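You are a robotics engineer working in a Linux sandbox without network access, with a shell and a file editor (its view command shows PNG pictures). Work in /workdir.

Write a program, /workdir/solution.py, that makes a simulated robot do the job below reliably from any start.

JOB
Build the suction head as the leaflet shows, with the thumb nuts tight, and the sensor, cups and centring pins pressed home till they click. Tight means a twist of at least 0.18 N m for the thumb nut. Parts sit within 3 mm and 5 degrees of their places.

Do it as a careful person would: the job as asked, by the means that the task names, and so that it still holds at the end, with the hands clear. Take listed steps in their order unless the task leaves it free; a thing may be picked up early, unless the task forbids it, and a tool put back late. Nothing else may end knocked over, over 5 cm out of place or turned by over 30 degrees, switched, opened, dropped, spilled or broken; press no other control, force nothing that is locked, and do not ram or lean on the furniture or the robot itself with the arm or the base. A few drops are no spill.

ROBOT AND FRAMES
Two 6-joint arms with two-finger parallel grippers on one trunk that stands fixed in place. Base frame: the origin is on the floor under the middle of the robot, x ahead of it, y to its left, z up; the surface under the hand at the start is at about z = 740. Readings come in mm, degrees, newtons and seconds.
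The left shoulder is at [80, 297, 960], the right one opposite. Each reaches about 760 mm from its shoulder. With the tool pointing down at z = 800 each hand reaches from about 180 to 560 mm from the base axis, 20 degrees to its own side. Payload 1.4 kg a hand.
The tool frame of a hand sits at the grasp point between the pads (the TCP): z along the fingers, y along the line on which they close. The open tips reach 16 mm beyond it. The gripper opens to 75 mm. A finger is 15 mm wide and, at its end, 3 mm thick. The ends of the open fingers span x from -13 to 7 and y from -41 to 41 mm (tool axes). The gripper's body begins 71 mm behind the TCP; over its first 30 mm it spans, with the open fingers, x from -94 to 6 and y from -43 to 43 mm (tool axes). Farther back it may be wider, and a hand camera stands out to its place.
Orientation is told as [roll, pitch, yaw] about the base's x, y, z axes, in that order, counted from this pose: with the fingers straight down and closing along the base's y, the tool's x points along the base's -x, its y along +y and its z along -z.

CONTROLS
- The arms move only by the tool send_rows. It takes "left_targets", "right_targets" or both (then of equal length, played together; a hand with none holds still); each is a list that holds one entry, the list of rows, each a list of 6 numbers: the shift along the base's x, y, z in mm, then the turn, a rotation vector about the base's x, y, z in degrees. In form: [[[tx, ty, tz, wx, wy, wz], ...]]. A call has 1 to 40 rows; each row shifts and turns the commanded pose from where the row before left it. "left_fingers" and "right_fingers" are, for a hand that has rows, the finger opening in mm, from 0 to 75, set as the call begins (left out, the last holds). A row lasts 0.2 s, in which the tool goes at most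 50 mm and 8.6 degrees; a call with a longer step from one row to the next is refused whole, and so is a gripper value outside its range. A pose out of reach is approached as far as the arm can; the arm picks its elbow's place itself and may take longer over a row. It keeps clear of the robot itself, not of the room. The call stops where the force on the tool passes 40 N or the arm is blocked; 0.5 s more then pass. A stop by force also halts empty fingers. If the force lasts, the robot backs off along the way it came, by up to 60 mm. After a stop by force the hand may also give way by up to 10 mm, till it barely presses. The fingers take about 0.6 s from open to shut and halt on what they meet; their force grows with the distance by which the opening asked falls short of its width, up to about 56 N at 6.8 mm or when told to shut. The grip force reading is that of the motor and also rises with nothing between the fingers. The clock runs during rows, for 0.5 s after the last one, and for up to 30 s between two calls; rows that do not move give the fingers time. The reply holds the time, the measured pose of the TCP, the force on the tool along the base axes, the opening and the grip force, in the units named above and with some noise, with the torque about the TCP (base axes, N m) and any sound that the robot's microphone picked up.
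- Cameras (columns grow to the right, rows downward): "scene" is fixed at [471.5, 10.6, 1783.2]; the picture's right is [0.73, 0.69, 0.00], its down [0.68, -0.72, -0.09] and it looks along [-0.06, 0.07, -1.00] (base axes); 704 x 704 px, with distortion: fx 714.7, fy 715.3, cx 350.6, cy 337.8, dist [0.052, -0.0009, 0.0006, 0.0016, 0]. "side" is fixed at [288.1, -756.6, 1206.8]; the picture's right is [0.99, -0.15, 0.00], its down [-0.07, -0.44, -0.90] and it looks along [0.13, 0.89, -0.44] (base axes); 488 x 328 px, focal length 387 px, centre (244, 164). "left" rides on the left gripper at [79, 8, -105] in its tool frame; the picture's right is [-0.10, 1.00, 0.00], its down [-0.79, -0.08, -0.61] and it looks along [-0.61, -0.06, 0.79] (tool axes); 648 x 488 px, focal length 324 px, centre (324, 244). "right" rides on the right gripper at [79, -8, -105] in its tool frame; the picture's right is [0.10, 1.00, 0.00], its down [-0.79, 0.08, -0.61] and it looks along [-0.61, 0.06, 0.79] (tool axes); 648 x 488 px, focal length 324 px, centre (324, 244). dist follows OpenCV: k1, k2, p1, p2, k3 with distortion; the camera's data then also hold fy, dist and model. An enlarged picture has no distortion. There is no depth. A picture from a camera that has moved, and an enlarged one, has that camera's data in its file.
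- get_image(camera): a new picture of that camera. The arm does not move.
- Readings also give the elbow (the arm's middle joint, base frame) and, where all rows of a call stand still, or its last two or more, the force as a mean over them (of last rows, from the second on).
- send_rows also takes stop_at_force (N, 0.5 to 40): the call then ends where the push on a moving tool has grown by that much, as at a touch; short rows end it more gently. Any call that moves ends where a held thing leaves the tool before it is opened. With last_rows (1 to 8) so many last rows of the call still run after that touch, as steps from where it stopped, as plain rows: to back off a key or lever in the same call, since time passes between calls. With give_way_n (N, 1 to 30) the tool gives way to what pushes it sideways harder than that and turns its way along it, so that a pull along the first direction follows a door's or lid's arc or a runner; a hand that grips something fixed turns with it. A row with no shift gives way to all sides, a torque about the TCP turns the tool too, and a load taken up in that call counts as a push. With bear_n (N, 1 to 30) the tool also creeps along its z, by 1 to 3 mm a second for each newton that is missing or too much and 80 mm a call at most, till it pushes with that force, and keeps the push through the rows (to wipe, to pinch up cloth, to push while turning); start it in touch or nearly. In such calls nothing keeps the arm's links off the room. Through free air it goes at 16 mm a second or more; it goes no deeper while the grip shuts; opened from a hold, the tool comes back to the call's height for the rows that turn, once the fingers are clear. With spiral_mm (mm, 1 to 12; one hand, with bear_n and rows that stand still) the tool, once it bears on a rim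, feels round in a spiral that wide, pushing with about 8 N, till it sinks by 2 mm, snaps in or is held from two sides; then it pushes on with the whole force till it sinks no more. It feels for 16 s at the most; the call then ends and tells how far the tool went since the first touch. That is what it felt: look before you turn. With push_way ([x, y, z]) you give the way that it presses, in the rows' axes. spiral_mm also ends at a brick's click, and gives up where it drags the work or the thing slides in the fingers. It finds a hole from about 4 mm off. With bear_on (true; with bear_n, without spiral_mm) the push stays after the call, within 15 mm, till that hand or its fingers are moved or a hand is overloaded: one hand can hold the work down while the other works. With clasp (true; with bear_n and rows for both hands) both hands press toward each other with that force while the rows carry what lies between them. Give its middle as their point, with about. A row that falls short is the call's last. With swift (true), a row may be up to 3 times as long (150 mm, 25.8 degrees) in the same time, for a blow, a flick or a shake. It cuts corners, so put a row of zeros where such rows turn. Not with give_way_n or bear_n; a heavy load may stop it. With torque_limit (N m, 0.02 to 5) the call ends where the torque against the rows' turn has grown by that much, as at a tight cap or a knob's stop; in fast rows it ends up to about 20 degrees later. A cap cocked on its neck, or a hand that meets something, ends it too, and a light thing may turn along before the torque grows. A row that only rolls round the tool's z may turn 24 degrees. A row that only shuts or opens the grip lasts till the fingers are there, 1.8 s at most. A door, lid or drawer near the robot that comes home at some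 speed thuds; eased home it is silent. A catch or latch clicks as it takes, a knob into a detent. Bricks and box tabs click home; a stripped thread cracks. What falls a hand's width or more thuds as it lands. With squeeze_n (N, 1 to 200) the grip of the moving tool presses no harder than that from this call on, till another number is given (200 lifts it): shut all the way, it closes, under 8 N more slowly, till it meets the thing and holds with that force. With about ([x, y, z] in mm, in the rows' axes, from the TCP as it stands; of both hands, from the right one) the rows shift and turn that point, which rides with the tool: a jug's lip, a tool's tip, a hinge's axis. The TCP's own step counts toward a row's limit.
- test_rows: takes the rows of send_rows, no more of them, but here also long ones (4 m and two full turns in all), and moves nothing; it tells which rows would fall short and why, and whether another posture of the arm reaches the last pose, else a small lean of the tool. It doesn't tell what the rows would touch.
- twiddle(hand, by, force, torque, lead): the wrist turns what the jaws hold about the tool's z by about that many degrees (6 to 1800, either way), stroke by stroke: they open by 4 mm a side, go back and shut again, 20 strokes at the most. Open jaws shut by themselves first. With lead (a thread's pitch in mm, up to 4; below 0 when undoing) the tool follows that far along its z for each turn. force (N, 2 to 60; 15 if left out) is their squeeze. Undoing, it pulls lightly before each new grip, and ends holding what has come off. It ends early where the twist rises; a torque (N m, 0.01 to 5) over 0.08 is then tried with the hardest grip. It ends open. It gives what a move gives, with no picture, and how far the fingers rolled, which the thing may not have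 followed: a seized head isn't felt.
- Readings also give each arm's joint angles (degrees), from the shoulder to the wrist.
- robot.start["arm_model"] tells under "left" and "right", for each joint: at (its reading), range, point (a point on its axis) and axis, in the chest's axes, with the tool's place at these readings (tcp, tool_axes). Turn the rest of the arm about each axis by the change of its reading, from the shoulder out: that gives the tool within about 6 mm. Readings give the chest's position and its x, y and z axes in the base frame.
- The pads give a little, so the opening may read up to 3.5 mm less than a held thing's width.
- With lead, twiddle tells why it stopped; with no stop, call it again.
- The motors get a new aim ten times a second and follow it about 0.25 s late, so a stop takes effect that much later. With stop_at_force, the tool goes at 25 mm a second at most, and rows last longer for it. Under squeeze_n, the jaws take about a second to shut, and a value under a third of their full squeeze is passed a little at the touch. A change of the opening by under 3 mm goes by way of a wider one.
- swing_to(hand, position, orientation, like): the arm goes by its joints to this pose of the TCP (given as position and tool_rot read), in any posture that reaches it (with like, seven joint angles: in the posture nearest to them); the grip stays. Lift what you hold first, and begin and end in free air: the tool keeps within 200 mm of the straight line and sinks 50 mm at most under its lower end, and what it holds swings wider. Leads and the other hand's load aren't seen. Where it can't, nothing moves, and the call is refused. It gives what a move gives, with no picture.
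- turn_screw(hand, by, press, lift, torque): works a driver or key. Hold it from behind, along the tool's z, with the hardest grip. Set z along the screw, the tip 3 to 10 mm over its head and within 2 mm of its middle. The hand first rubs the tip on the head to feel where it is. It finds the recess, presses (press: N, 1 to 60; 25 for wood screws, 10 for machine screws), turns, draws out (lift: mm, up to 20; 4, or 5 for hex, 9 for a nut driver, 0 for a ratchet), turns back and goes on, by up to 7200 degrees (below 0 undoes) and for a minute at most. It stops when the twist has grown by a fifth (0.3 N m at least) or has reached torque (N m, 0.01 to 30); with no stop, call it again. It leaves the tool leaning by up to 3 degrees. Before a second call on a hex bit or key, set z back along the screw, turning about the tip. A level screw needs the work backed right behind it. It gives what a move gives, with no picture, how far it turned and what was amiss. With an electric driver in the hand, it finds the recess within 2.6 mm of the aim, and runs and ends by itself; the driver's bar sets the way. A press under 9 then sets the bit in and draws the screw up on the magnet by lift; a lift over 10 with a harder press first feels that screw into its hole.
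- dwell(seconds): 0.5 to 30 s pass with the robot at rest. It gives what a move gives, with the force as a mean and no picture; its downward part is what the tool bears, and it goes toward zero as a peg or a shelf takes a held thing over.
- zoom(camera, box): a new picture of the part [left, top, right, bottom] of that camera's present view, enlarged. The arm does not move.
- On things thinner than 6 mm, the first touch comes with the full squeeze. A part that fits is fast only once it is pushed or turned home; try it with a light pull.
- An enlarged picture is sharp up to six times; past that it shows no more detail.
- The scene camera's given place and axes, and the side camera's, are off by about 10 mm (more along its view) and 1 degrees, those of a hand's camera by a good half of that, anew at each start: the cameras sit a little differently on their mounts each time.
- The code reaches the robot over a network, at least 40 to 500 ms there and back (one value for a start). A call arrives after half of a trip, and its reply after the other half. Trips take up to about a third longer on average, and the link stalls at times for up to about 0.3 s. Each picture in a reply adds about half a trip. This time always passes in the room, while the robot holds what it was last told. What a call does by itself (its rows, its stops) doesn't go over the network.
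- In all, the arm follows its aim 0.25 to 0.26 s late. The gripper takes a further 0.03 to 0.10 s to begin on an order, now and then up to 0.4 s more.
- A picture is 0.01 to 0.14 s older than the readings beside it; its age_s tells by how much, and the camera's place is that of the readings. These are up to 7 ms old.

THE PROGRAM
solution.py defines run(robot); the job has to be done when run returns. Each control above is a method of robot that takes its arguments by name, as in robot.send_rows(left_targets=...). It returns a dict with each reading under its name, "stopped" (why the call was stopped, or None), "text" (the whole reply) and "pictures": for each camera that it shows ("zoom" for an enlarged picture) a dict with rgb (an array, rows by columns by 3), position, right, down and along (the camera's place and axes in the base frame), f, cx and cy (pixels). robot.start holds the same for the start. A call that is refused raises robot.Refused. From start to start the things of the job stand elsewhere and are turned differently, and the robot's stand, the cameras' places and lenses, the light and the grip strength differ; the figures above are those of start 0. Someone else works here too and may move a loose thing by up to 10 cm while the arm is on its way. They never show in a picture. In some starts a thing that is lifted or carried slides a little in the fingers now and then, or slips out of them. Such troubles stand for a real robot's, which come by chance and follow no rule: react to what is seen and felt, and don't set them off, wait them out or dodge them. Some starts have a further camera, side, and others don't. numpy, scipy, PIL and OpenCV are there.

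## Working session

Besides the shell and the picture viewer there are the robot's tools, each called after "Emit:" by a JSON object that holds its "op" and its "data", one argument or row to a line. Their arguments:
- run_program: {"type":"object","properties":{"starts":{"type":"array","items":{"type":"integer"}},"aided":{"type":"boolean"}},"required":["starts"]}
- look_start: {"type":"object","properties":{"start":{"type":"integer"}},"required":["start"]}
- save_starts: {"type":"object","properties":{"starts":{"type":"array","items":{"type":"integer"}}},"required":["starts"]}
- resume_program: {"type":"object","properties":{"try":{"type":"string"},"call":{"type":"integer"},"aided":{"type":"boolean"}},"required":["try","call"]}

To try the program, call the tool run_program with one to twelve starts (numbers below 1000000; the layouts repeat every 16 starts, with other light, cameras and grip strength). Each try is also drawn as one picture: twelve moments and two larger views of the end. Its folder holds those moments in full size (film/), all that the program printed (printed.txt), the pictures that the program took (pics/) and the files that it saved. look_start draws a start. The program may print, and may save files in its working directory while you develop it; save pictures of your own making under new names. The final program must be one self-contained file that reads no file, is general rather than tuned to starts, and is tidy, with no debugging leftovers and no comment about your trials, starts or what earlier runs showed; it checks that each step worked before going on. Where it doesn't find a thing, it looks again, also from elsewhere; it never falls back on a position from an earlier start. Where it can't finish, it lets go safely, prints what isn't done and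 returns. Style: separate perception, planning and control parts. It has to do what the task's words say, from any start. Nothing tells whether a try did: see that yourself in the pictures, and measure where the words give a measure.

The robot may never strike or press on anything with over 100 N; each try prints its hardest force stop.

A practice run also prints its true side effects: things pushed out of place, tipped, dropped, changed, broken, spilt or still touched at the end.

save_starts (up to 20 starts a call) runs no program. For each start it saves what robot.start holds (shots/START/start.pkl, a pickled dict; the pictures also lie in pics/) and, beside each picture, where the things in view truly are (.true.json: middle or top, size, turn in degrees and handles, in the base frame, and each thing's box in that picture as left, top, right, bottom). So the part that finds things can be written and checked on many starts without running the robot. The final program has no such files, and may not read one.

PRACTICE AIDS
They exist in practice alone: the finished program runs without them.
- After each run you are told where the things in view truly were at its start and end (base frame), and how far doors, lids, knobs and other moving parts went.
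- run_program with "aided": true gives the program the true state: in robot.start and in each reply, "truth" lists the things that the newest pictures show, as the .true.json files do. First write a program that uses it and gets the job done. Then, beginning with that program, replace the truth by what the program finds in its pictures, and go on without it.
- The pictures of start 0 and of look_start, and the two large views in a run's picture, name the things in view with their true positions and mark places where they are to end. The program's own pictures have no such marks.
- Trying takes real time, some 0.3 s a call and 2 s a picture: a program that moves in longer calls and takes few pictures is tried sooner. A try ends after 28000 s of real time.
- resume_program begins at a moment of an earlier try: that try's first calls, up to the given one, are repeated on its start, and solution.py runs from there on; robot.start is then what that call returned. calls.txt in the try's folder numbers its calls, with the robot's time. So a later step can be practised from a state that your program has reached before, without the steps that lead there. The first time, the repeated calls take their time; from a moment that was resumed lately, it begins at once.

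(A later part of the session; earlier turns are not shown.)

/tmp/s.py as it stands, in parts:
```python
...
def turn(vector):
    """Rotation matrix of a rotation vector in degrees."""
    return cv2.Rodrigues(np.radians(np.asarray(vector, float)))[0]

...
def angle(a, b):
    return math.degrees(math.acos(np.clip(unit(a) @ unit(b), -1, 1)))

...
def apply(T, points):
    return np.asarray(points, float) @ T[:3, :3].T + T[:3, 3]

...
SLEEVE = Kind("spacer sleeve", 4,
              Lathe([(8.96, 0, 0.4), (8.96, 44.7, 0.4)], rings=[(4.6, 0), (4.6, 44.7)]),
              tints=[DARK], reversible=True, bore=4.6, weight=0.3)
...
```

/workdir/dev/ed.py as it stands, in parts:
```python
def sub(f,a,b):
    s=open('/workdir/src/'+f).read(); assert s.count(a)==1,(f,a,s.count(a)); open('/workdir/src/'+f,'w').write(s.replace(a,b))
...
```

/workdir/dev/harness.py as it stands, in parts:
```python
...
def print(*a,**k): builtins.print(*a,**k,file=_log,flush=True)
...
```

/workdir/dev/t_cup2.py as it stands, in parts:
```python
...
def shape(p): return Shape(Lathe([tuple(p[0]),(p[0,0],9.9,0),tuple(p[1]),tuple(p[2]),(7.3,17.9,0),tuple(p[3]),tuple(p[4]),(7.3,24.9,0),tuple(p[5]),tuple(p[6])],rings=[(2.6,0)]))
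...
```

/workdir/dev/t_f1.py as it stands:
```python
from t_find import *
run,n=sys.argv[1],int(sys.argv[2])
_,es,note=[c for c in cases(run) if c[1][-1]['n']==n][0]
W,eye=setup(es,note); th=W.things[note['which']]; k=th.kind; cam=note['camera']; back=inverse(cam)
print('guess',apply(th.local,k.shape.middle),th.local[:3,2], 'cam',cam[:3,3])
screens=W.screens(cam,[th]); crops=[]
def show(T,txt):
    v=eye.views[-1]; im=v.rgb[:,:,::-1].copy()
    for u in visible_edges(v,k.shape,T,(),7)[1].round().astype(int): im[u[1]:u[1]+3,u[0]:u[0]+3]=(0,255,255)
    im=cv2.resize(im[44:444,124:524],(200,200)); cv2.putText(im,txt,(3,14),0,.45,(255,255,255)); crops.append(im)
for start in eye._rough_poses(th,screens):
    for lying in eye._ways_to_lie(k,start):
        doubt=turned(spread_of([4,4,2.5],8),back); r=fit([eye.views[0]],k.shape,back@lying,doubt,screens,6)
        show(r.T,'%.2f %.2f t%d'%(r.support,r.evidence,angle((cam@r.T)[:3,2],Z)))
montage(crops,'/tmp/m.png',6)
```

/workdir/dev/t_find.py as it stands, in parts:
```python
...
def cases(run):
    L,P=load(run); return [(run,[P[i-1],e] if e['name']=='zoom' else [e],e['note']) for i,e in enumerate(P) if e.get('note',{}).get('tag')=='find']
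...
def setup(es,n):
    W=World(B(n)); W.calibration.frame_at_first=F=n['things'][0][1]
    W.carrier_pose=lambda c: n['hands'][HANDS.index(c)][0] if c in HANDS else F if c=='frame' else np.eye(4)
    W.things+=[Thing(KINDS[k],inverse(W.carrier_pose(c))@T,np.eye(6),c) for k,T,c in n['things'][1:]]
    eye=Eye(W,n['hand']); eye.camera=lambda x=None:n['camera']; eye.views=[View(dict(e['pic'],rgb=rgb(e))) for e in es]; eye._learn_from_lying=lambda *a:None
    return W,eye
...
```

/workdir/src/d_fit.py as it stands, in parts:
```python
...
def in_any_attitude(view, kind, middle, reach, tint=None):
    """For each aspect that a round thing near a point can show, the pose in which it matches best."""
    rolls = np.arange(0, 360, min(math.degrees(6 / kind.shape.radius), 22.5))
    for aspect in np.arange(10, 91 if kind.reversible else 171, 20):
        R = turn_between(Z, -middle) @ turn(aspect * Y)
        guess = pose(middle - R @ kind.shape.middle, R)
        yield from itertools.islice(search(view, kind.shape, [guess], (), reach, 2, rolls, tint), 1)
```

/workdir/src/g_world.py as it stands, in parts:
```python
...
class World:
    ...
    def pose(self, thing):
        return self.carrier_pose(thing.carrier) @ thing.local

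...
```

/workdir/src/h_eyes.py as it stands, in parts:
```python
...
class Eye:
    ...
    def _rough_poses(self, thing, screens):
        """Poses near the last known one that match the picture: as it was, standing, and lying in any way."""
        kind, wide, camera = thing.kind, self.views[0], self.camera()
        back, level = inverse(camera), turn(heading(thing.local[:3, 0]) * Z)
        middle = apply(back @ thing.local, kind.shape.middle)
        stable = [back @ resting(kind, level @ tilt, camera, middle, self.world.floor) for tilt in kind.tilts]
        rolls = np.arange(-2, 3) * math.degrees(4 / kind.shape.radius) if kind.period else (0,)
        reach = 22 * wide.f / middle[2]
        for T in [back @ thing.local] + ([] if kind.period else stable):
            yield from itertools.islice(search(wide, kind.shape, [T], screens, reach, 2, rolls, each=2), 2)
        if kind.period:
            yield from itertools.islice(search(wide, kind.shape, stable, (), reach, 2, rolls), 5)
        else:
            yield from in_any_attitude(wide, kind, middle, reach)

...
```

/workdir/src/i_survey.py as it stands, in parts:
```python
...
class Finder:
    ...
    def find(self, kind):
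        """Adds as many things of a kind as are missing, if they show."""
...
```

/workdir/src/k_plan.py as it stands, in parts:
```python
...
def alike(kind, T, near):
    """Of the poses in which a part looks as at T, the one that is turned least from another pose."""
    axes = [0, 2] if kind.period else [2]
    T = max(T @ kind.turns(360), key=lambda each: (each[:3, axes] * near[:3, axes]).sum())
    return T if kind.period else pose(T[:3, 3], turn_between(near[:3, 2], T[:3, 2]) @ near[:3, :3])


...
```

```bash
cd /workdir; cat src/d_fit.py; cat src/c_shapes.py
```

```text
# ======================================================================================
# Perception: pictures, and fitting shapes to their edges
# ======================================================================================

def traits(rgb):
    """The three numbers by which a tint is told."""
    r, g, b = np.moveaxis(rgb, -1, 0)
    return np.stack([np.log((r + 8) / (g + 8)), np.log((b + 8) / (g + 8)), (r + g + b) / 3], -1)


class View:
    """One picture with its lens. Things in it are told in the camera's own frame."""

    def __init__(self, picture):
        self.rgb = np.ascontiguousarray(picture["rgb"])
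        self.f = float(picture["f"])
        self.centre = np.array([picture["cx"], picture["cy"]], float) - 0.5
        self.size = np.array(self.rgb.shape[1::-1])
        axes = np.c_[picture["right"], picture["down"], picture["along"]]
        self.told = pose(picture["position"], Rotation.from_matrix(axes).as_matrix())
        self.tone = cv2.GaussianBlur(self.rgb.astype(np.float32), (0, 0), 0.8)
        self._slopes = {}

    def lens(self):
        return np.array([[self.f, 0, self.centre[0]], [0, self.f, self.centre[1]], [0, 0, 1]])

    def project(self, points):
        points = np.asarray(points, float)
        return self.f * points[..., :2] / np.maximum(points[..., 2:], 1e-3) + self.centre

    def ray(self, pixel):
        return np.r_[(np.asarray(pixel, float) - self.centre) / self.f, 1]

    def holds(self, pixels, border=3):
        return ((pixels >= border) & (pixels <= self.size - 1 - border)).all(-1)

    def sample(self, image, pixels):
        pixels = np.asarray(pixels, np.float32)
        grid = pixels.reshape(len(pixels), -1, 2)
        values = cv2.remap(image, grid, None, cv2.INTER_LINEAR, borderMode=cv2.BORDER_REPLICATE)
        return values.reshape(pixels.shape[:-1] + image.shape[2:])

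    def mark_bonus(self, kind, T):
        """A bonus if a thing at T shows its orange cap or its dark bore where it should, else a penalty."""
        if kind.capped:
            ends = np.outer(np.r_[3:12:2, kind.height - np.r_[3:12:2]], Z)
            seen, usual = (traits(rgb) @ (1, -1, 0)
                           for rgb in (self.sample(self.tone, self.project(apply(T, ends))), self.tone[::16, ::16]))
            foot, top = (seen > np.median(usual) + 0.28).reshape(2, -1).mean(1)
            return 0.4 * float(top - foot + max(top, foot) - 1)
        facing = -unit(T[:3, 3]) @ T[:3, 2]
        if kind.bore and abs(facing) > 0.6:
            ring, end = turns_about(2, np.arange(0, 360, 30)) @ X * kind.bore, (facing > 0) * kind.height * Z
            inside, around = (np.median(self.sample(self.tone, self.project(apply(T, size * ring + end))))
                              for size in (0.5, 1.5))
            return float(np.interp((inside + 3) / (around + 3), (0.6, 0.9), (0.1, -0.25)))
        return 0.0

    def slopes(self, stride):
        """How clear an edge lies near each stride-th pixel, for eight directions of its normal."""
        if stride not in self._slopes:
            xx, xy, yy = np.zeros((3,) + self.rgb.shape[:2], np.float32)
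            for channel in range(3):
                soft = cv2.GaussianBlur(16 * np.sqrt(self.tone[..., channel] + 6), (0, 0), 0.8)
                gx, gy = (cv2.Sobel(soft, cv2.CV_32F, k, 1 - k, scale=1 / 8) for k in (1, 0))
                xx, xy, yy = xx + gx * gx, xy + gx * gy, yy + gy * gy
            power = xx + yy + 1e-6
            clear, maps = 255 * power / (power + 16), []
            kernel = np.ones((2 * (stride // 2) + 3,) * 2, np.uint8)
            for k in range(8):
                c, s = math.cos(k * math.pi / 8), math.sin(k * math.pi / 8)
                share = (c * c * xx + 2 * c * s * xy + s * s * yy) / power
                along = (clear * cv2.pow(share, 6)).astype(np.uint8)
                maps.append(cv2.blur(cv2.dilate(along, kernel), (stride | 3,) * 2)[::stride, ::stride])
            self._slopes[stride] = np.array(maps)
        return self._slopes[stride]


def visible_edges(view, shape, T, screens=(), spacing=5.0):
    """Edge points of a shape at T that the camera sees: places, pixels and normals in the picture.

    screens are the placed shapes that may stand in front of it.
    """
    eye = inverse(T)[:3, 3]
    step = spacing * max(np.linalg.norm(eye - shape.middle), 60) / view.f
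    local, tangents = shape.edges(eye, step)
    points = apply(T, local)
    keep = (points[:, 2] > 25) & view.holds(view.project(points))
    local, tangents, points = local[keep], tangents[keep], points[keep]
    keep = ~shape.hides(eye, local)
    for screen in screens:
        if keep.any():
            keep[keep] = ~screen.hides(np.zeros(3), points[keep], 0.8)
    points, tangents = points[keep], tangents[keep] @ T[:3, :3].T
    pixels = view.project(points)
    along = view.project(points + 0.01 * tangents) - pixels
    along /= np.linalg.norm(along, axis=1, keepdims=True) + 1e-12
    return points, pixels, np.c_[-along[:, 1], along[:, 0]]


def edge_candidates(view, pixels, normals, reach, count=4):
    """The clearest edges across each pixel: their offsets along the normal and their weights."""
    offsets = np.arange(-reach - 2, reach + 3)
    line = pixels[:, None] + offsets[:, None] * normals[:, None]
    along = np.c_[normals[:, 1], -normals[:, 0]][:, None]
    tones = sum(view.sample(view.tone, line + k * along) for k in (-1.5, 0, 1.5)) / 3
    slope = np.linalg.norm(tones[:, 2:] - tones[:, :-2], axis=2) / 2
    left, mid, right = slope[:, :-2], slope[:, 1:-1], slope[:, 2:]
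    peaks = np.where((mid >= left) & (mid > right), mid, 0)
    best = np.argsort(-peaks, axis=1)[:, :count]
    left, mid, right, peak = (np.take_along_axis(a, best, 1) for a in (left, mid, right, peaks))
    where = best - reach + np.clip((left - right) / (2 * (left - 2 * mid + right) - 1e-9), -0.5, 0.5)
    peak *= 8 / np.sqrt(np.take_along_axis(tones[:, 2:-2].mean(2), best, 1) + 6)
    return where, peak ** 2 / (peak ** 2 + 3.5 ** 2) * (peak > 1.2)


class Sighting:
    """What a fit found: the pose, how well the edges bear it out and how much they tell.

    information is the inverse covariance of a step about the point `about`. support is the share
    of the count of edge points that were found. evidence also grows with the length of those
    edges, and so tells between poses that show more or fewer of them.
    """

    def __init__(self, T, about, information, support=0.0, count=0, evidence=0.0):
        self.T, self.about, self.information = T, about, information
        self.support, self.count, self.evidence = support, count, evidence


def fit(views, shape, T, spread, screens=(), reach=8, about=None, rounds=3, expected=None):
    """Fits the pose T of a shape to the views' edges.

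    All views are from one camera at one place. spread is the covariance of the likely step from
    the expected pose (T if none), about the point `about`; reach is how many pixels off the edges
    may be at T.
    """
    start, prior = T if expected is None else expected, np.linalg.inv(spread)
    if about is None:
        about = apply(start, shape.middle)
    anchor = apply(inverse(start), about)
    finest = max(view.f for view in views)
    for stage in range(rounds):
        now = reach * (3.0 / reach) ** (stage / max(rounds - 1, 1)) if reach > 3 else 3
        rows = []
        for view in views:
            span = max(3, int(now * view.f / finest + 0.5))
            points, pixels, normals = visible_edges(view, shape, T, screens)
            if len(points):
                where, weight = edge_candidates(view, pixels, normals, span)
                where += ((pixels - view.centre) * normals).sum(1)[:, None]
                rows.append((apply(inverse(T), points), normals, where, weight,
                             np.full(len(points), view.f), np.full(len(points), span)))
        if not rows:
            return Sighting(T, about, np.zeros((6, 6)))
        local, normals, where, weight, f, span = (np.concatenate(a) for a in zip(*rows))
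        for width in (0.55, 0.45, 0.36, 0.3, 0.25):
            p, centre = apply(T, local), apply(T, anchor)
            flat = (p[:, :2] * normals).sum(1) / p[:, 2]
            miss = where - (f * flat)[:, None]
            sigma = np.maximum(span * width, 0.9)[:, None]
            likely = weight * np.exp(-0.5 * (miss / sigma) ** 2)
            total = likely.sum(1)
            trust = total / (total + 0.15)
            miss = (likely * miss).sum(1) / (total + 1e-9)
            slope = np.c_[normals, -flat] * (f / p[:, 2])[:, None]
            J = np.c_[slope, np.cross(p - centre, slope) * math.pi / 180]
            weighted = J * (trust / (2.0 * sigma[:, 0]) ** 2)[:, None]
            information = weighted.T @ J
            step = np.linalg.solve(information + prior,
                                   weighted.T @ miss - prior @ step_between(start, T, about))
            T = nudged(T, step, centre)
    cells = np.c_[p[:, :2] * (f / p[:, 2] / 5)[:, None], np.abs(normals[:, 0]) > 0.7, f].round()
    _, which, crowd = np.unique(cells, axis=0, return_inverse=True, return_counts=True)
    girth = 2 * math.pi * shape.radius * sum(view.f for view in views) / p[:, 2].mean() / 5
    return Sighting(T, apply(T, anchor), information, float(likely.max(1).mean()), len(local),
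                    float(((likely.max(1) - 0.35) / crowd[which.ravel()]).sum() / girth))


def slide(maps, layers, cells, reach):
    """The mean of the maps' layers under a pattern of cells, for every shift within reach."""
    shifts, (u, v) = np.arange(-reach, reach + 1), cells.round().astype(int).T
    _, height, width = maps.shape
    rows = ((v[:, None] + shifts).clip(0, height - 1) + layers[:, None] * height) * width
    columns = (u[:, None] + shifts).clip(0, width - 1)
    total = maps.ravel()[rows[:, :, None] + columns[:, None, :]].sum(0, dtype=np.uint16)
    return total / np.float32(255 * max(len(cells), 1))


class Pattern:
    """The picture of a shape as a pattern of edges, with probes just inside and outside it."""

    def __init__(self, view, shape, T, screens, spacing):
        _, pixels, normals = visible_edges(view, shape, T, screens, spacing)
        every = len(pixels) // 120 + 1
        self.view, self.middle = view, view.project(apply(T, shape.middle))
        self.offsets, self.normals = pixels[::every] - self.middle, normals[::every]
        self.ways = np.arctan2(self.normals[:, 1], self.normals[:, 0]) * 8 / math.pi
        self.shape, self.T, self.probes = shape, T, None

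    def edge_match(self, roll, stride, reach):
        cells = (self.middle + self.offsets @ turn(roll * Z)[:2, :2].T) / stride
        return slide(self.view.slopes(stride), np.round(self.ways + roll / 22.5).astype(int) % 8, cells, reach)

    def tint_match(self, tint, roll, stride, reach):
        """How well a map of a colour, with a cell for each stride, fills the outline and ends there."""
        if self.probes is None:
            view, back = self.view, inverse(self.T)
            probes = np.vstack([self.offsets + side * 2.5 * view.f / self.T[2, 3] * self.normals
                                for side in SIDES])
            far = np.c_[(probes + self.middle - view.centre) / view.f, np.ones(len(probes))] * 3000
            inside = self.shape.hides(back[:3, 3], apply(back, far))
            self.probes = probes[inside][::2], probes[~inside]
        within, beyond = (slide(tint[None], np.zeros(len(probes), int),
                                (self.middle + probes @ turn(roll * Z)[:2, :2].T) / stride, reach)
                          for probes in self.probes)
        return 0.5 * within - 0.25 * beyond


def search(view, shape, guesses, screens, reach, stride, rolls=(0,), tint=None, each=1):
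    """Slides and rolls the pictures of a shape at the guessed poses over a view, up to reach pixels.

    Gives the poses that match best, the best first.
    """
    peaks, steps = [], int(reach / stride + 0.5)
    for T in guesses:
        pattern = Pattern(view, shape, T, screens, 5.0 + stride)
        for roll in rolls if len(pattern.ways) > 7 else ():
            score = pattern.edge_match(roll, stride, steps)
            if tint is not None:
                score += pattern.tint_match(tint, roll, stride, steps)
            for _ in range(each):
                _, best, _, (u, v) = cv2.minMaxLoc(score)
                cv2.circle(score, (u, v), 3, -1, -1)
                peaks.append((best, T, roll, pattern.middle, stride * (np.array([u, v]) - steps)))
    for _, T, roll, middle, shift in sorted(peaks, key=lambda peak: -peak[0]):
        ray = unit(view.ray(middle))
        yield pose(R=turn_between(ray, view.ray(middle + shift)) @ turn(ray * roll)) @ T


def in_any_attitude(view, kind, middle, reach, tint=None):
    """For each aspect that a round thing near a point can show, the pose in which it matches best."""
    rolls = np.arange(0, 360, min(math.degrees(6 / kind.shape.radius), 22.5))
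    for aspect in np.arange(10, 91 if kind.reversible else 171, 20):
        R = turn_between(Z, -middle) @ turn(aspect * Y)
        guess = pose(middle - R @ kind.shape.middle, R)
        yield from itertools.islice(search(view, kind.shape, [guess], (), reach, 2, rolls, tint), 1)
# ======================================================================================
# The shapes of the things. Each has its origin in the middle of its underside.
# ======================================================================================

SIDES = (-1, 1)
TABLE = 740.0
PLATE_TOP, SOCKET_TOP, DOWEL_TOP, STUD_TOP, TRAY_TOP = 14.0, 34.0, 26.0, 90.0, 12.0
STUDS = [(100.0 * i, 55.0 * j) for i in SIDES for j in SIDES]
BUSHINGS = [(102.5 * i, 0.0) for i in SIDES]
COLLAR, BLOCK_PLACE = (38.0, 0.0), (-28.0, 0.0)
BARBS, BAR_TOP, BARB_FOOT, BARB_TOP = (-55.0, 0.0, 55.0), 15.7, 23.7, 32.8
SENSOR_HOLDER, PIN_HOLDERS = (95.0, -35.0), [(0.0, 30.0 * i) for i in SIDES]


def post(place, radius, low, high, chamfer=0.6):
    return Lathe([(radius, low), (radius, high, chamfer)], (*place, 0))


def tube(place, radius, bore, low, high, chamfer=0.5):
    return Lathe([(radius, low), (radius, high, chamfer)], (*place, 0), rings=[(bore, high)])


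def hole(place, radius, z):
    return Lathe([(radius, z - 0.01, 0), (radius, z)], (*place, 0))


def hexagon(place, radius, low, high):
    return Solid([(place[0] + radius * math.sin(a), place[1] + radius * math.cos(a), z)
                  for a in np.arange(6) * math.pi / 3 for z in (low, high)])


class Kind:
    """A sort of thing.

    period is the least turn about z after which it looks the same, 0 if it is round. A reversible
    one also looks the same upside down. tilts are the turns from upright in which it may rest; a
    round one may also lie in any other way. deck is the corner of a flat top on which other things
    may lie. tints are the colours that it shows: ranges of log(red / green), log(blue / green) and
    brightness, in even light. A capped one is orange at its top end, and bore is the radius of a
    deep hole through it. Its weight is in N.
    """

    def __init__(self, name, count, *pieces, tints, period=0, reversible=False, tilts=(), deck=None,
                 capped=False, bore=0.0, weight=0.0):
        self.name, self.count, self.shape, self.tints = name, count, Shape(*pieces), tints
        self.period, self.reversible, self.deck = period, reversible, deck
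        self.capped, self.bore, self.weight = capped, bore, weight
        self.tilts = [turn(tilt) for tilt in (0 * Z, *tilts)]
        self.height = self.shape.corners[:, 2].max()

    def turns(self, step):
        """The rotations after which it looks the same; for a round one, so many degrees apart."""
        spins = [pose(R=turn(yaw * Z)) for yaw in np.arange(0, 360, self.period or step)]
        flips = [np.eye(4), pose(self.height * Z, turn(180 * X))][:1 + self.reversible]
        return np.array([flip @ spin for flip in flips for spin in spins])


GREEN = ((-0.25, -0.085), (-0.22, -0.06), (45, 190))
PALE = ((-0.08, 0.12), (-0.2, 0.08), (105, 400))
PAPER = ((-0.08, 0.12), (-0.2, -0.03), (160, 400))
DARK = ((-0.16, 0.1), (-0.2, 0.1), (0, 115))
SLATE = ((-0.07, 0.08), (-0.09, 0.07), (0, 190))
RED = ((0.45, 2), (-0.5, 0.2), (30, 300))
ORANGE = ((0.18, 1.2), (-2.5, -0.22), (40, 400))
BRASS = ((-0.03, 0.3), (-0.9, -0.2), (25, 300))
OLIVE = ((-0.2, 0), (-0.9, -0.32), (25, 200))
GLARE = ((-0.1, 0.2), (-0.5, 0.05), (190, 400))
BLUE = ((-1.2, -0.2), (0.32, 1), (35, 250))
NAVY = ((-0.6, -0.05), (0.07, 0.5), (0, 130))

FRAME = Kind("frame", 1,
             *[box((-119.9, 119.9), (40 * s, 69.8 * s), (6.4, PLATE_TOP)) for s in SIDES],
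             *[box(xs, (-40, 40), (6.4, PLATE_TOP)) for xs in ((-119.9, -85), (-66, 60), (85, 119.9))],
             *[Lathe([(3.95, PLATE_TOP), (3.95, 75.2), (3.95, 87.9, 0), (3.0, 89.8)], (*place, 0))
               for place in STUDS],
             *[tube(place, 9.9, 5.2, PLATE_TOP, 33.8, 0.3) for place in BUSHINGS],
             tube(COLLAR, 10.85, 6.3, PLATE_TOP, SOCKET_TOP, 0.3),
             *[post((BLOCK_PLACE[0] + 19 * s, 0), 2.85, PLATE_TOP, DOWEL_TOP, 1.0) for s in SIDES],
             tints=[PALE], period=360, deck=(120, 70, PLATE_TOP))
SENSOR_TRAY = Kind("sensor tray", 1, box((-145, 145), (-65, 65), (0, TRAY_TOP)),
                   *[post((x, 30 * s), 2.8, TRAY_TOP, 21) for x in (-110, -55, 0) for s in SIDES],
                   tube(SENSOR_HOLDER, 10.7, 6.4, TRAY_TOP, 31.7),
                   tints=[DARK, SLATE], period=360, deck=(145, 65, TRAY_TOP))
PIN_TRAY = Kind("pin tray", 1, box((-145, 145), (-65, 65), (0, TRAY_TOP)),
                *[post((x, 30 * s), 4.0, TRAY_TOP, 26.4) for x in (55, 110) for s in SIDES],
                *[tube(place, 9.6, 5.4, TRAY_TOP, 31.5) for place in PIN_HOLDERS],
                tints=[DARK, SLATE], period=360, deck=(145, 65, TRAY_TOP))
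SENSOR = Kind("sensor", 1, Lathe([(5.95, 0, 0.7), (5.95, 68), (5.95, 82, 0.7)]),
              tints=[DARK, ORANGE], capped=True, weight=0.5)
BLOCK = Kind("vacuum block", 1, box((-27.9, 27.9), (-17.9, 17.9), (0.2, 29.8)),
             *[hole((19 * s, 0), 3.45, 29.8) for s in SIDES],
             *[tube((0, 9 * s), 5.05, 1.8, 37.8, 41) for s in SIDES],
             *[Lathe([(5.5, 30), (5.5, 37)], (0, 9 * s, 0), drawn=False) for s in SIDES],
             tints=[NAVY], period=180, weight=1.5,
             tilts=[s * tilt for s in SIDES for tilt in (18 * X, 18 * Y, 90 * X, 90 * Y, 160 * Y)])
SLEEVE = Kind("spacer sleeve", 4,
              Lathe([(8.96, 0, 0.4), (8.96, 44.7, 0.4)], rings=[(4.6, 0), (4.6, 44.7)]),
              tints=[DARK], reversible=True, bore=4.6, weight=0.3)
RAIL = Kind("cup rail", 2, box((-115, 115), (-13.8, 13.8), (0, BAR_TOP)),
            *[hole((100 * s, 0), 4.85, BAR_TOP) for s in SIDES],
            *[hexagon((x, 0), 7.5, BAR_TOP, BARB_FOOT) for x in BARBS],
            *[post((x, 0), 2.65, BARB_FOOT, BARB_TOP, 0.7) for x in BARBS],
            tints=[RED], period=180, tilts=[90 * X, -90 * X], weight=2.8)
NUT = Kind("thumb nut", 4, Lathe([(8.87, 0), (8.87, 4.7), (12.68, 4.7, 0.2), (12.68, 16.8, 0.2)],
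                                 rings=[(4.3, 0), (4.3, 16.8)]),
           tints=[BRASS, OLIVE, GLARE], tilts=[180 * X], weight=0.5)
CUP = Kind("suction cup", 6,
           Lathe([(7.0, 0), (7.0, 9.4, 0), (11.46, 13.55), (11.56, 15.15), (7.3, 17.3, 0), (11.5, 21.1),
                  (11.56, 22.15), (7.3, 24.3, 0), (12.5, 28.05), (11.84, 28.7)], rings=[(2.6, 0)]),
           tints=[BLUE], tilts=[180 * X])
PIN = Kind("centring pin", 2,
           Lathe([(4.97, 0, 1.1), (4.97, 20.3), (7.54, 20.3), (7.54, 96.2, 0), (2, 112.7)]),
           tints=[PALE], weight=0.4)
HOLDERS = {SENSOR: (SENSOR_TRAY, [SENSOR_HOLDER]), PIN: (PIN_TRAY, PIN_HOLDERS)}

# The robot's own body from above: ((middle, half length) in x and in y, top).
PLATFORM = [(((20, 145), (0, 435)), 865), *[(((60, 55), (300 * s, 55)), 1020) for s in SIDES],
            (((-60, 40), (0, 40)), 1500)]

# The gripper, in the tool frame.
FINGERTIP, WIDE_OPEN = 16.0, 75.0


def finger_shape(side):
    """One finger, with its pad on the plane y = 0. It is a plate that widens toward the palm."""
    stations = ((FINGERTIP, -6.1, 0, 2.85), (-10.7, -28.8, 0.7, 7.6), (-46.5, -63.5, 3.9, 22.5))
    tip, knee, root = np.array([[(x, side * y, z) for x in (6.3, back) for y in (inner, outer)]
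                                for z, back, inner, outer in stations])
    return Shape(Solid(np.r_[tip, knee], lines=[(tip[1], knee[1]), (tip[2], knee[2]),
                                                (tip[0], tip[1]), (tip[0], tip[2])]),
                 Solid(np.r_[knee, root], lines=[(knee[1], root[1]),
                                                 (knee[2], (knee[2] + root[2]) / 2)]),
                 Solid([(x, side * y, z) for y in (4, 24)
                        for x, z in ((7, -46.5), (-64, -46.5), (-95, -54), (-95, -70), (7, -70))],
                       drawn=False))


FINGERS = [finger_shape(side) for side in SIDES]
PALM = Shape(box((-95, 7), (-43, 43), (-102, -64)), Lathe([(32, -165), (32, -100)], (-44, 0, 0)))
WRIST = Shape(box((-85, 30), (-45, 45), (-265, -150)))
CAMERA = Shape(box((65, 103), (-26, 26), (-133, -91)), box((0, 80), (-14, 14), (-135, -108)))


def fingers_at(opening):
    return Shape(*[Placed(finger, pose(Y * side * (opening / 2 - 0.1))) for finger, side in zip(FINGERS, SIDES)])
```

```bash
cd /workdir/dev; python3 t_f1.py 023_start126 359; grep -n "thumb nut" ../runs/023_start126/log.txt | head -20 | cut -c1-250
```

```text
guess [400.3 453.3 751.9] [-0.  1.  0.] cam [393.2 441.5 957.8]
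5:SURVEY 12 23 [467.7 116.9 740. ] [(0.82, 'thumb nut'), (0.87, 'thumb nut')]
137:SURVEY 115 23 [467.5 116.7 740. ] [(0.84, 'thumb nut'), (0.89, 'thumb nut')]
147:SURVEY 129 23 [467.5 116.7 740. ] [(0.83, 'thumb nut'), (0.91, 'thumb nut')]
337:SURVEY 261 23 [468.1 117.8 740. ] [(0.85, 'thumb nut'), (0.87, 'thumb nut')]
347:SURVEY 274 23 [468.1 117.8 740. ] [(0.84, 'thumb nut'), (0.91, 'thumb nut')]
463:SURVEY 351 23 [467.5 116.9 740. ] [(0.87, 'thumb nut'), (0.98, 'thumb nut')]
465:ROUTE thumb nut [396.5 460.  747.8] [-100.   -55.    74.7] left 3.9 686.9
467:  find thumb nut 0.74 290 [(0.87, 91)] was 56 off [-0.9 -1.8 -0.4]
472:  find thumb nut 0.76 331 [(0.77, 89)] was 91 off [ 0.4  0.5 -0.7]
483:  sight thumb nut 0.66 333 [ 2.3  0.1 -0.9  0.2 -0.5 -0.4] along -2.7 sd [0.6 0.1 0.9 1.9 0.3 1.2]
488:  sight thumb nut 0.69 329 [ 0.2  0.1 -0.3  0.  -0.  -0. ] along -0.8 sd [0.5 0.1 0.7 1.9 0.2 1.2]
504:  sight thumb nut 0.76 320 [-0.1  0.1 -0.8  0.2  0.1 -0. ] along -0.0 sd [0.4 0.2 0.1 0.3 0.3 0.5]
507:SEAT thumb nut 7.4 False  778
512:  sight thumb nut 0.78 274 [-0.  -0.1  0.2 -0.1 -0.5 -0. ] along -0.2 sd [0.4 0.1 0.7 0.4 0.3 0.5]
515:SEAT thumb nut 7.6 False  788
527:  sight thumb nut 0.79 310 [-0.  -0.1  0.3  0.  -0.5  0. ] along -0.2 sd [0.4 0.1 0.6 0.3 0.3 0.5]
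540:  sight thumb nut 0.76 309 [-0.1 -0.1 -0.  -0.1 -0.6  0. ] along 0.2 sd [0.4 0.1 0.6 0.3 0.3 0.5]
553:  sight thumb nut 0.72 311 [-0.1  0.1 -0.1 -0.1 -0.5  0. ] along 0.4 sd [0.4 0.1 0.6 0.3 0.3 0.5]
561:  sight thumb nut 0.72 312 [-0.1  0.2  0.4  0.2 -0.7  0. ] along -0.2 sd [0.4 0.1 0.5 0.3 0.3 0.5]
569:  sight thumb nut 0.75 270 [ 0.1 -0.  -0.4  0.3 -0.5  0. ] along 0.2 sd [0.4 0.1 0.6 0.4 0.3 0.5]
```

View /tmp/m.png

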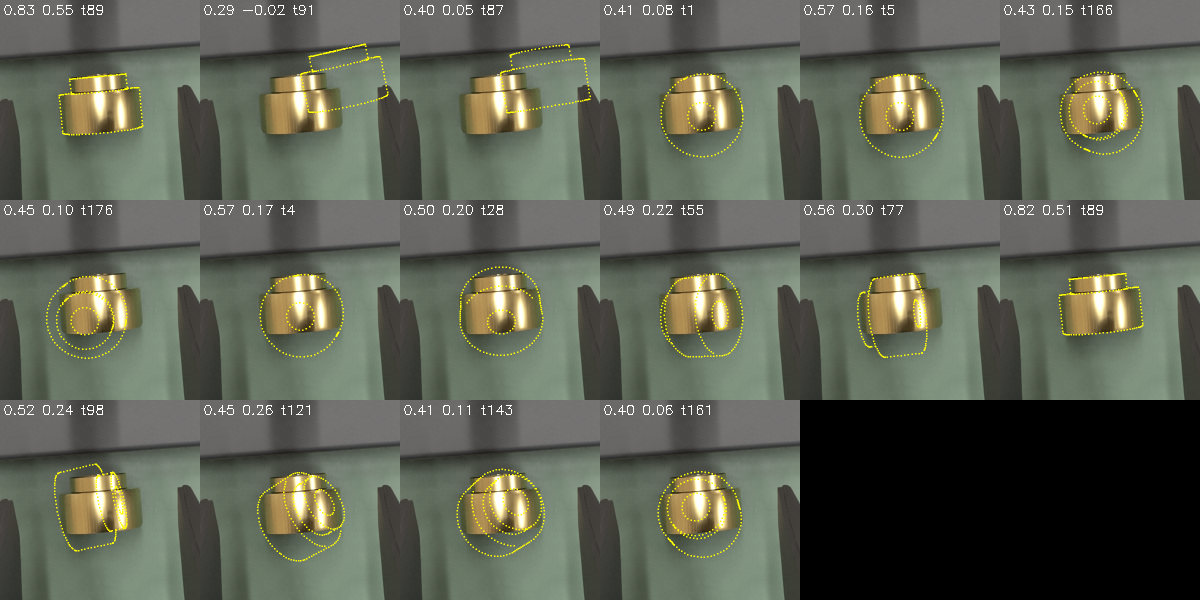

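```bash
cd /workdir/dev; cat > t_lying.py <<'E'
from t_find import *
import sys
rng=np.random.default_rng(1); runs=sys.argv[1:]
tot={}
for run,es,n in [c for r in runs for c in cases(r)]:
    W,eye=setup(es,n); th=W.things[n['which']]; T0=th.local; k=th.kind; mid=apply(T0,k.shape.middle)
    if k.period or angle(T0[:3,2],Z)<20: continue
    if not eye.find(th) or eye.last[0]<0.55 or angle(th.local[:3,2],T0[:3,2])>8: continue
    res=''
    for i in range(3):
        R=turn(rng.uniform(0,360)*Z); m=mid+rng.normal(size=3)*(4,4,0); m[2]=mid[2]+rng.normal()*3
        th.local=pose(m-R@k.shape.middle,R); ok=eye.find(th)
        d=np.linalg.norm(apply(th.local,k.shape.middle)-mid); a=angle(alike(k,th.local,T0)[:3,2],T0[:3,2])
        res+='-' if not ok else 'o' if d<3 and a<10 else 'X'
    tot.setdefault(k.name,[]).append(res)
    if res!='ooo': print(run,es[-1]['n'],k.name,round(angle(T0[:3,2],Z)),res,flush=True)
for k,v in tot.items(): s=''.join(v); print(k,len(s),s.count('o'),s.count('-'),s.count('X'))
E
(python3 t_lying.py 023_start114 023_start116 023_start117 023_start119 023_start120 021_start110 021_start107 > /tmp/a.txt 2>&1 &  python3 t_lying.py 023_start123 023_start124 023_start126 023_start127 021_start100 021_start103 021_start111 > /tmp/b.txt 2>&1; wait); cat /tmp/a.txt /tmp/b.txt
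```

```text
023_start119 103 spacer sleeve 89 ooX
021_start110 381 thumb nut 85 XoX
suction cup 9 9 0 0
spacer sleeve 30 29 0 1
thumb nut 27 25 0 2
023_start123 632 thumb nut 179 ooX
023_start126 359 thumb nut 89 o--
023_start126 604 thumb nut 61 oXo
023_start127 790 suction cup 88 o-o
spacer sleeve 18 18 0 0
thumb nut 27 23 2 2
suction cup 15 14 1 0
```

```bash
cd /workdir/dev; cp ../src/d_fit.py /tmp/d_fit.bak; python3 - <<'E'
from ed import *
sub('d_fit.py','''def in_any_attitude(view, kind, middle, reach, tint=None):
    """For each aspect that a round thing near a point can show, the pose in which it matches best."""''','''def in_any_attitude(view, kind, middle, reach, tint=None, each=1):
    """For each aspect that a round thing near a point can show, the poses in which it matches best."""''')
sub('d_fit.py','''(), reach, 2, rolls, tint), 1)''','''(), reach, 2, rolls, tint), each)''')
sub('h_eyes.py','''in_any_attitude(wide, kind, middle, reach)''','''in_any_attitude(wide, kind, middle, reach, each=3)''')
E
(python3 t_lying.py 023_start114 023_start116 023_start117 023_start119 023_start120 021_start110 021_start107 > /tmp/a.txt 2>&1 &  python3 t_lying.py 023_start123 023_start124 023_start126 023_start127 021_start100 021_start103 021_start111 > /tmp/b.txt 2>&1; wait); cat /tmp/a.txt /tmp/b.txt
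```

```text
021_start110 381 thumb nut 85 Xoo
suction cup 9 9 0 0
spacer sleeve 18 18 0 0
thumb nut 27 26 0 1
023_start127 790 suction cup 88 o-o
spacer sleeve 18 18 0 0
thumb nut 27 27 0 0
suction cup 15 14 1 0
```

```bash
cd /workdir/dev; cat > t_ly2.py <<'E'
from t_find import *
crops=[]
for run,es,n in [c for r in sys.argv[1:] for c in cases(r)]:
    W,eye=setup(es,n); th=W.things[n['which']]; T0=th.local; k=th.kind
    if k is not SLEEVE or angle(T0[:3,2],Z)<20: continue
    ok=eye.find(th); print(run,es[-1]['n'],ok,np.round(eye.last[:2],2),round(angle(T0[:3,2],Z)),round(angle(th.local[:3,2],T0[:3,2])),eye.last[2])
E
python3 t_ly2.py 023_start116 023_start117 023_start119 021_start107
```

```text
023_start116 104 True [0.8 0.9] 91 180 [0.82, 0.83, 0.29]Traceback (most recent call last):
  File "/workdir/dev/t_ly2.py", line 6, in <module>
    ok=eye.find(th); print(run,es[-1]['n'],ok,np.round(eye.last[:2],2),round(angle(T0[:3,2],Z)),round(angle(th.local[:3,2],T0[:3,2])),eye.last[2])
                                                       ^^^^^^^^
AttributeError: 'Eye' object has no attribute 'last'
```

```bash
cd /workdir; cat src/k_plan.py
```

```text
# ======================================================================================
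# Planning: the seats and the grips
# ======================================================================================

class Seat:
    """The place of one part on the frame or on a rail.

    mouth is the height at which the part's underside meets its mate, and points are where on that
    underside it does so. A part with a snap is pressed till it clicks; then it is fast, as is a
    nut that is tight. pushes counts how often the part that is on the seat was pushed home, and
    failures how often one did not find the mouth.
    """

    def __init__(self, kind, base, place, mouth, points=((0, 0, 0),), snap=False):
        self.kind, self.base, self.snap = kind, base, snap
        self.local, self.depth, self.points = pose(place), mouth - place[2], np.array(points, float)
        self.part, self.fast, self.pushes, self.failures, self.done = None, False, 0, 0, False


def leaflet_steps(frame):
    """The seats in the leaflet's order; those of one step may be filled in any order."""
    rail_foot = PLATE_TOP + 45
    rails = [Seat(RAIL, frame, (0, 55 * s, rail_foot), STUD_TOP, [(-100, 0, 0), (100, 0, 0)]) for s in SIDES]
    yield [Seat(BLOCK, frame, (*BLOCK_PLACE, PLATE_TOP), DOWEL_TOP, [(-19, 0, 0), (19, 0, 0)]),
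           Seat(SENSOR, frame, (*COLLAR, PLATE_TOP), SOCKET_TOP, snap=True)]
    yield [Seat(SLEEVE, frame, (*place, PLATE_TOP), STUD_TOP) for place in STUDS]
    yield rails
    yield [Seat(NUT, frame, (*place, rail_foot + BAR_TOP), STUD_TOP) for place in STUDS]
    yield [Seat(CUP, rail.part, (x, 0, BARB_FOOT + 0.3), BARB_TOP, snap=True) for rail in rails for x in BARBS]
    yield [Seat(PIN, frame, (*place, PLATE_TOP), SOCKET_TOP, snap=True) for place in BUSHINGS]


def alike(kind, T, near):
    """Of the poses in which a part looks as at T, the one that is turned least from another pose."""
    axes = [0, 2] if kind.period else [2]
    T = max(T @ kind.turns(360), key=lambda each: (each[:3, axes] * near[:3, axes]).sum())
    return T if kind.period else pose(T[:3, 3], turn_between(near[:3, 2], T[:3, 2]) @ near[:3, :3])


def leaning(yaw, lean):
    """The tool's rotation when it faces that way and its fingers lean forward by so much."""
    return turn(yaw * Z) @ turn(-lean * Y) @ TOOL_DOWN


def slanted(degrees):
    """The turn of a tool about the middle of its pads that lifts one finger."""
    return nudged(np.eye(4), np.r_[0, 0, 0, degrees * X], 9 * Z)


def pinches(width, section, heights, leans=range(-180, 180, 15), yaw=0, depths=(6, 12), cost=0.0):
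    """Grips across an upright section (low, high) of a part: the tool's pose, the width and the cost."""
    line = np.outer(np.arange(*section, 0.5), Z)
    for height, lean, depth in itertools.product(heights, leans, depths):
        tool = pose(height * Z, leaning(yaw, lean)) @ pose((1, 0, -depth))
        x, _, z = apply(inverse(tool), line).T
        touch = 0.5 * ((z > -10) & (z < FINGERTIP) & (x < 6.3) & (x > -6.1 - 0.85 * (FINGERTIP - z))).sum()
        if touch > 6:
            yield tool, width, cost + 0.05 * max(0, 14 - touch) + 0.02 * (depth - 6) + (wrap(lean, 180) / 120) ** 2


def hexagon_pinches(leans):
    """Grips on the flats of a rail's hexagons, with the lowest corner of the pads at their foot."""
    for x, yaw, lean in itertools.product(BARBS, (30, 90, 150), leans):
        R = leaning(yaw, lean)
        corner = np.array([6.3 * np.sign(lean), 0, FINGERTIP])
        aside = 2 * np.sign(lean) * unit(R[:, 0] * (1, 1, 0))
        yield (pose((BAR_TOP + 1) * Z + x * X + aside - R @ corner, R), 13.0,
               (lean / 120) ** 2 + 0.3 * (yaw != 90) + 1.5 * (x != 0))


class Grips:
    """Ways to hold a kind: the tool's poses in its frame, the widths, and what speaks against each.

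    slants are the angles by which the fingers may come down askew, to set the part straight as they shut.
    """

    def __init__(self, kind, *lists, slants=(0, 12)):
        self.kind, self.slants = kind, slants
        self.tools, self.widths, self.costs = (np.array(each) for each in zip(*itertools.chain(*lists)))

    def clear_of_palm(self):
        skin = self.kind.shape.skin(10.0)
        clear = [HAND_BODY.distance(apply(inverse(tool), skin)).min() > 6 for tool in self.tools]
        self.tools, self.widths, self.costs = self.tools[clear], self.widths[clear], self.costs[clear]
        return self


HAND_BODY = Shape(*PALM.pieces, *CAMERA.pieces, *WRIST.pieces)
GRIPS = {grips.kind: grips.clear_of_palm() for grips in (
    Grips(SENSOR, pinches(12, (2, 80), (15, 42, 66))),
    Grips(PIN, pinches(15, (21, 95), (32, 58, 84))),
    Grips(SLEEVE, pinches(18, (1, 44), (22, 35), range(-90, 91, 15)), slants=(0, 12, 24)),
    Grips(NUT, pinches(25, (4.7, 16.7), (11, 14), depths=(9, 13)), slants=(0, 12, 24)),
    Grips(CUP, pinches(24, (12, 28), (17, 22), depths=(8, 13)), slants=(0, 12, 24)),
    Grips(BLOCK, pinches(36, (0, 30), (15, 22), depths=(6,)),
          pinches(56, (0, 30), (15, 22), yaw=90, depths=(6,), cost=0.3)),
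    Grips(RAIL, hexagon_pinches((-30, -15, 0, 8, 15, 22, 30, 36, 42, 48)),
          pinches(28, (0, 16), (10,), range(-30, 46, 15), depths=(10,), cost=0.3)))}
FINGER_POINTS = [Shape(*finger.pieces[:2]).skin(6.0) for finger in FINGERS]
BODY_POINTS = np.vstack([WRIST.skin(30.0)] + [shape.skin(16.0) for shape in (
    PALM, CAMERA, *[Shape(finger.pieces[2]) for finger in FINGERS])])


def hand_points(opening):
    """Points on the fingers and on the rest of a hand, in its tool frame."""
    fingers = np.vstack([points + side * opening / 2 * Y for points, side in zip(FINGER_POINTS, SIDES)])
    knuckles = [(x, side * (opening / 2 + 24), z) for side in SIDES
                for x, z in ((7, -46), (-15, -46), (-40, -46), (-64, -46), (-80, -50), (-95, -54))]
    return fingers, np.vstack([BODY_POINTS, knuckles])


def other_hand(hand):
    return HANDS[1 - HANDS.index(hand)]


def hand_for(point):
    """The hand on whose side a point lies."""
    return "left" if point[1] >= 0 else "right"


# ======================================================================================
# Planning: poses of the tools, and the ways between them
# ======================================================================================

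PARKED, ASIDE = np.array([[-75.0, 0, 105, 70, 90, 0], [-12, 14, 102, 54, 90, 0]])


class Option:
    """For each grip, the best pose of one tool at some place, its cost and the fingers' opening there."""

    def __init__(self, tools, costs, openings):
        best = np.arange(len(costs)), costs.argmin(1)
        self.tools, self.costs, self.openings = tools[best], costs[best], openings[best]


class Planner:
    """Weighs poses of the tools and finds clear ways between them."""

    WIDE_GAP, NARROW_GAP, CLEARANCE = 7.0, 3.5, 14.0

    def __init__(self, world):
        self.world, self.calibration = world, world.calibration
        self.failures = []

    def avoid(self, hand, tool):
        """Notes that something went wrong with the tool at this pose."""
        self.failures.append((hand, tool))

    def strain(self, hand, tools):
        """How awkward these poses are for the arm; infinite where it can't take them."""
        q = self.calibration.joints(hand, tools)
        slack = self.calibration.links[hand].slack(q)
        strain = (0.6 * ((15 - slack).clip(0) / 12) ** 2 + ((62 - q[..., 2]).clip(0) / 20) ** 2
                  + ((np.abs(q[..., 4] - 90) - 30).clip(0) / 50) ** 2 + 0.2 * (q[..., 5] / 118) ** 2)
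        for other, tool in self.failures:
            apart = np.linalg.norm(tools[..., :3, 3] - tool[:3, 3], axis=-1) / 30
            askew = np.linalg.norm(tools[..., :3, :3] - tool[:3, :3], axis=(-1, -2)) / 0.6
            strain += (other == hand) * 1.2 * np.exp(-apart ** 2 - askew ** 2)
        return np.where(slack > 2.5, strain, np.inf)

    @staticmethod
    def crowding(terrain, tools, widths):
        """How near a hand at these poses comes to other things, and the best opening for each."""
        costs, openings = np.full(len(tools), np.inf), np.minimum(widths + 2 * Planner.WIDE_GAP, WIDE_OPEN)
        for width, (gap, extra) in itertools.product(np.unique(widths),
                                                     ((Planner.WIDE_GAP, 0), (Planner.NARROW_GAP, 0.4))):
            these = np.flatnonzero((widths == width) & (costs > extra))
            if len(these):
                fingers, body = (terrain.gaps(tools[these], points) for points in hand_points(width + 2 * gap))
                cost = (extra + 0.5 * (1.5 - fingers[0]).clip(0) + 0.2 * (1.5 - fingers[1]).clip(0, 10)
                        + 0.05 * (1.5 - fingers[2]).clip(0, 10) + 0.015 * (1.5 - fingers[3]).clip(0, 10)
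                        + 0.3 * (6 - body[2]).clip(0, 12) + 0.04 * (12 - body[3]).clip(0, 15)
                        + 0.01 * (16 - body[4]).clip(0, 20))
                better = (fingers[0] > -2) & (body[1] > 1) & (cost < costs[these])
                costs[these[better]], openings[these[better]] = cost[better], width + 2 * gap
        return costs, openings

    @staticmethod
    def change(hand, tools, hand_at):
        """The cost of going over to these poses from hand_at, a hand and a tool pose, if there is one."""
        if not hand_at or hand != hand_at[0]:
            return 1.0 if hand_at else 0.0
        return 0.4 * np.linalg.norm(tools[..., :3, :3] - hand_at[1][:3, :3], axis=(-1, -2)).clip(0, 1.5)

    def weigh(self, hand, tools, widths, terrain, rise=0.0):
        """The costs and openings of tool poses, given by grip, from which the tool must rise so far."""
        costs, openings = np.full(tools.shape[:2], np.inf), widths[:, None] + np.zeros(tools.shape[:2])
        fair = (tools[..., 2, 2] < -0.2) & (np.abs(tools[..., 2, 1]) < 0.55)
        costs[fair] = self.strain(hand, tools[fair]) + 2 * tools[fair][:, 2, 1] ** 2
        if rise:
            costs[fair] = np.maximum(costs[fair], self.strain(hand, pose(rise * Z) @ tools[fair]))
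        fair = np.isfinite(costs)
        crowding, openings[fair] = self.crowding(terrain, tools[fair], openings[fair])
        costs[fair] += crowding
        return costs, openings

    def at_spot(self, hand, spot, grips, terrain):
        """How a hand can hold a part that stands at this pose."""
        tools = spot @ grips.kind.turns(15) @ grips.tools[:, None]
        return Option(tools, *self.weigh(hand, tools, grips.widths, terrain))

    def at_part(self, hand, part, terrain, slant=0, hand_at=None):
        """How a hand can take a part. hand_at is a hand and a tool pose to keep near to, if any."""
        T, grips = self.world.pose(part), GRIPS[part.kind]
        if not part.kind.period:
            T = T @ pose(R=turn(heading(T[2, :2]) * Z))
        socketed = part.kind in HOLDERS and T[2, 2] > 0.9
        tools = T @ part.kind.turns(15) @ grips.tools[:, None] @ slanted(slant)
        costs, openings = self.weigh(hand, tools, grips.widths + abs(slant) // 6, terrain, 25.0 * socketed)
        costs += abs(slant) * (1 if socketed else 0.04) + self.change(hand, tools, hand_at)
        return Option(tools, costs, openings)

    def at_seat(self, hand, seat, grips, terrain, step=15):
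        """How a hand can set a part on a seat. With a nut it must have room to turn clockwise."""
        tools = self.world.pose(seat.base) @ seat.local @ seat.kind.turns(step) @ grips.tools[:, None]
        costs, openings = self.weigh(hand, tools, grips.widths, terrain, seat.depth + 15)
        if seat.kind is NUT:
            ahead = np.array([np.roll(costs, k, 1) for k in range(180 // step)])
            costs = np.maximum(ahead[:1 + 60 // step].max(0), 0.6 * ahead.clip(0, 3).mean(0))
        return Option(tools, costs, openings)

    def room_to_turn(self, hand, axis, nut):
        """How far a hand that holds a nut can turn clockwise about an upright axis."""
        angles = np.arange(0, 211, 5)
        tools = np.array([nudged(self.world.carrier_pose(hand), np.r_[0, 0, 0, -degrees * Z], axis) for degrees in angles])
        costs = self.weigh(hand, tools[None], np.array([25.0]), Terrain(self.world, [nut]), 15)[0][0]
        return angles[max(np.argmin(np.r_[costs < max(3, costs[0] + 1), False]) - 1, 0)]

    def stroke(self, hand, nut, drop):
        """The best way to turn a nut that is to go so much lower: its cost, the tool's first pose and the angle."""
        step, grips = 10, Grips(NUT, pinches(25, (4.7, 16.7), (13,), range(-10, 61, 10), depths=(9,)))
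        T = pose(self.world.pose(nut)[:3, 3])
        tools, terrain = T @ NUT.turns(step) @ grips.tools[:, None], Terrain(self.world, [nut])
        costs = np.maximum(*[self.weigh(hand, pose(-down * Z) @ tools, grips.widths, terrain)[0] for down in (0, drop)])
        worst = np.maximum.accumulate([np.roll(costs, k, 1) for k in range(220 // step)])[3:]
        angles = step * np.arange(3, 3 + len(worst))
        costs = 0.4 * (worst + grips.costs[:, None]) - np.log(angles / 220)[:, None, None]
        length, grip, first = np.unravel_index(costs.argmin(), costs.shape)
        return costs.min(), tools[grip, first], angles[length]

    def viewpoint(self, hand, point, height, askew=0.0):
        """A tool pose about so high over a point from which the camera sees it; None if there is none.

        The tool is turned from the arm's line by about askew.
        """
        facing = heading(point - self.calibration.links[hand].shoulder)
        yaws, leans = np.mgrid[-105:106:15, -15:61:15].reshape(2, -1)
        tools = np.array([pose(point, leaning(facing + yaw, lean))
                          @ pose((0.1 * height, 0, -height / math.cos(math.radians(lean))))
                          for yaw, lean in zip(yaws, leans)])
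        costs = self.weigh(hand, tools[None], np.array([WIDE_OPEN - 14]), Terrain(self.world))[0][0]
        costs += ((yaws - askew) / 50) ** 2 + (leans / 60) ** 2
        return tools[costs.argmin()] if np.isfinite(costs.min()) else None

    def above(self, hand, q, height):
        """The joints with the tool so much higher. If it can't rise straight, the whole arm swings up."""
        links, tool = self.calibration.links[hand], self.calibration.tool(hand, q)
        for part in (1, 0.75, 0.5, 0.25, 0):
            raised = self.calibration.joints(hand, shifted(tool, part * height * Z)) if part else q.copy()
            if not part or (links.slack(raised) > 2 and raised[2] > min(40, q[2] - 3)):
                raised[1] -= math.degrees((1 - part) * height / np.linalg.norm((tool[:3, 3] - links.shoulder)[:2]))
                return raised

    def path(self, hand, start, goal, openings):
        """Joint sets that lead up from start, and others that lead on over all things and down to goal."""
        terrain, load = Terrain(self.world), self.world.load(hand)
        points = np.vstack([*hand_points(max(openings)), hand_points(min(openings))[0]]
                           + ([apply(load.local, load.kind.shape.skin(8.0))] if load else []))

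        def clearest(ways):
            gaps = []
            for way in ways:
                gaps.append(terrain.gaps(self.calibration.tool(hand, np.atleast_2d(way)), points)[-1].min())
                if gaps[-1] > self.CLEARANCE:
                    return way
            return ways[int(np.argmax(np.array(gaps) - 0.5 * np.arange(len(gaps))))]

        first, last = (clearest([self.above(hand, q, height) for height in (0, 15, 30, 50, 75, 100, 130)])
                       for q in (start, goal))
        share = np.linspace(0, 1, int(np.abs(last - first).max() / 1.5) + 6)[:, None]
        arch = np.sqrt(np.sin(math.pi * share).clip(0)) * np.eye(6)[1]
        cruise = clearest([first + share * (last - first) - lift * arch for lift in (0, 2, 4, 7, 11, 16, 22)])
        return self.line(hand, start, first), np.vstack([cruise[1:], self.line(hand, last, goal)])

    def line(self, hand, start, goal):
        """Joint sets of a straight move of the tool, as far as the arm can make one."""
        A, B = self.calibration.tool(hand, np.array([start, goal]))
        step = step_between(A, B)
        count = int(max(np.linalg.norm(step[:3]) / 5, np.linalg.norm(step[3:]) / 2)) + 1
        way = self.calibration.joints(hand, np.array([nudged(A, step * (k + 1) / count) for k in range(count)]))
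        return way if self.calibration.links[hand].slack(way).min() > 0 else np.linspace(start, goal, count + 1)[1:]
```

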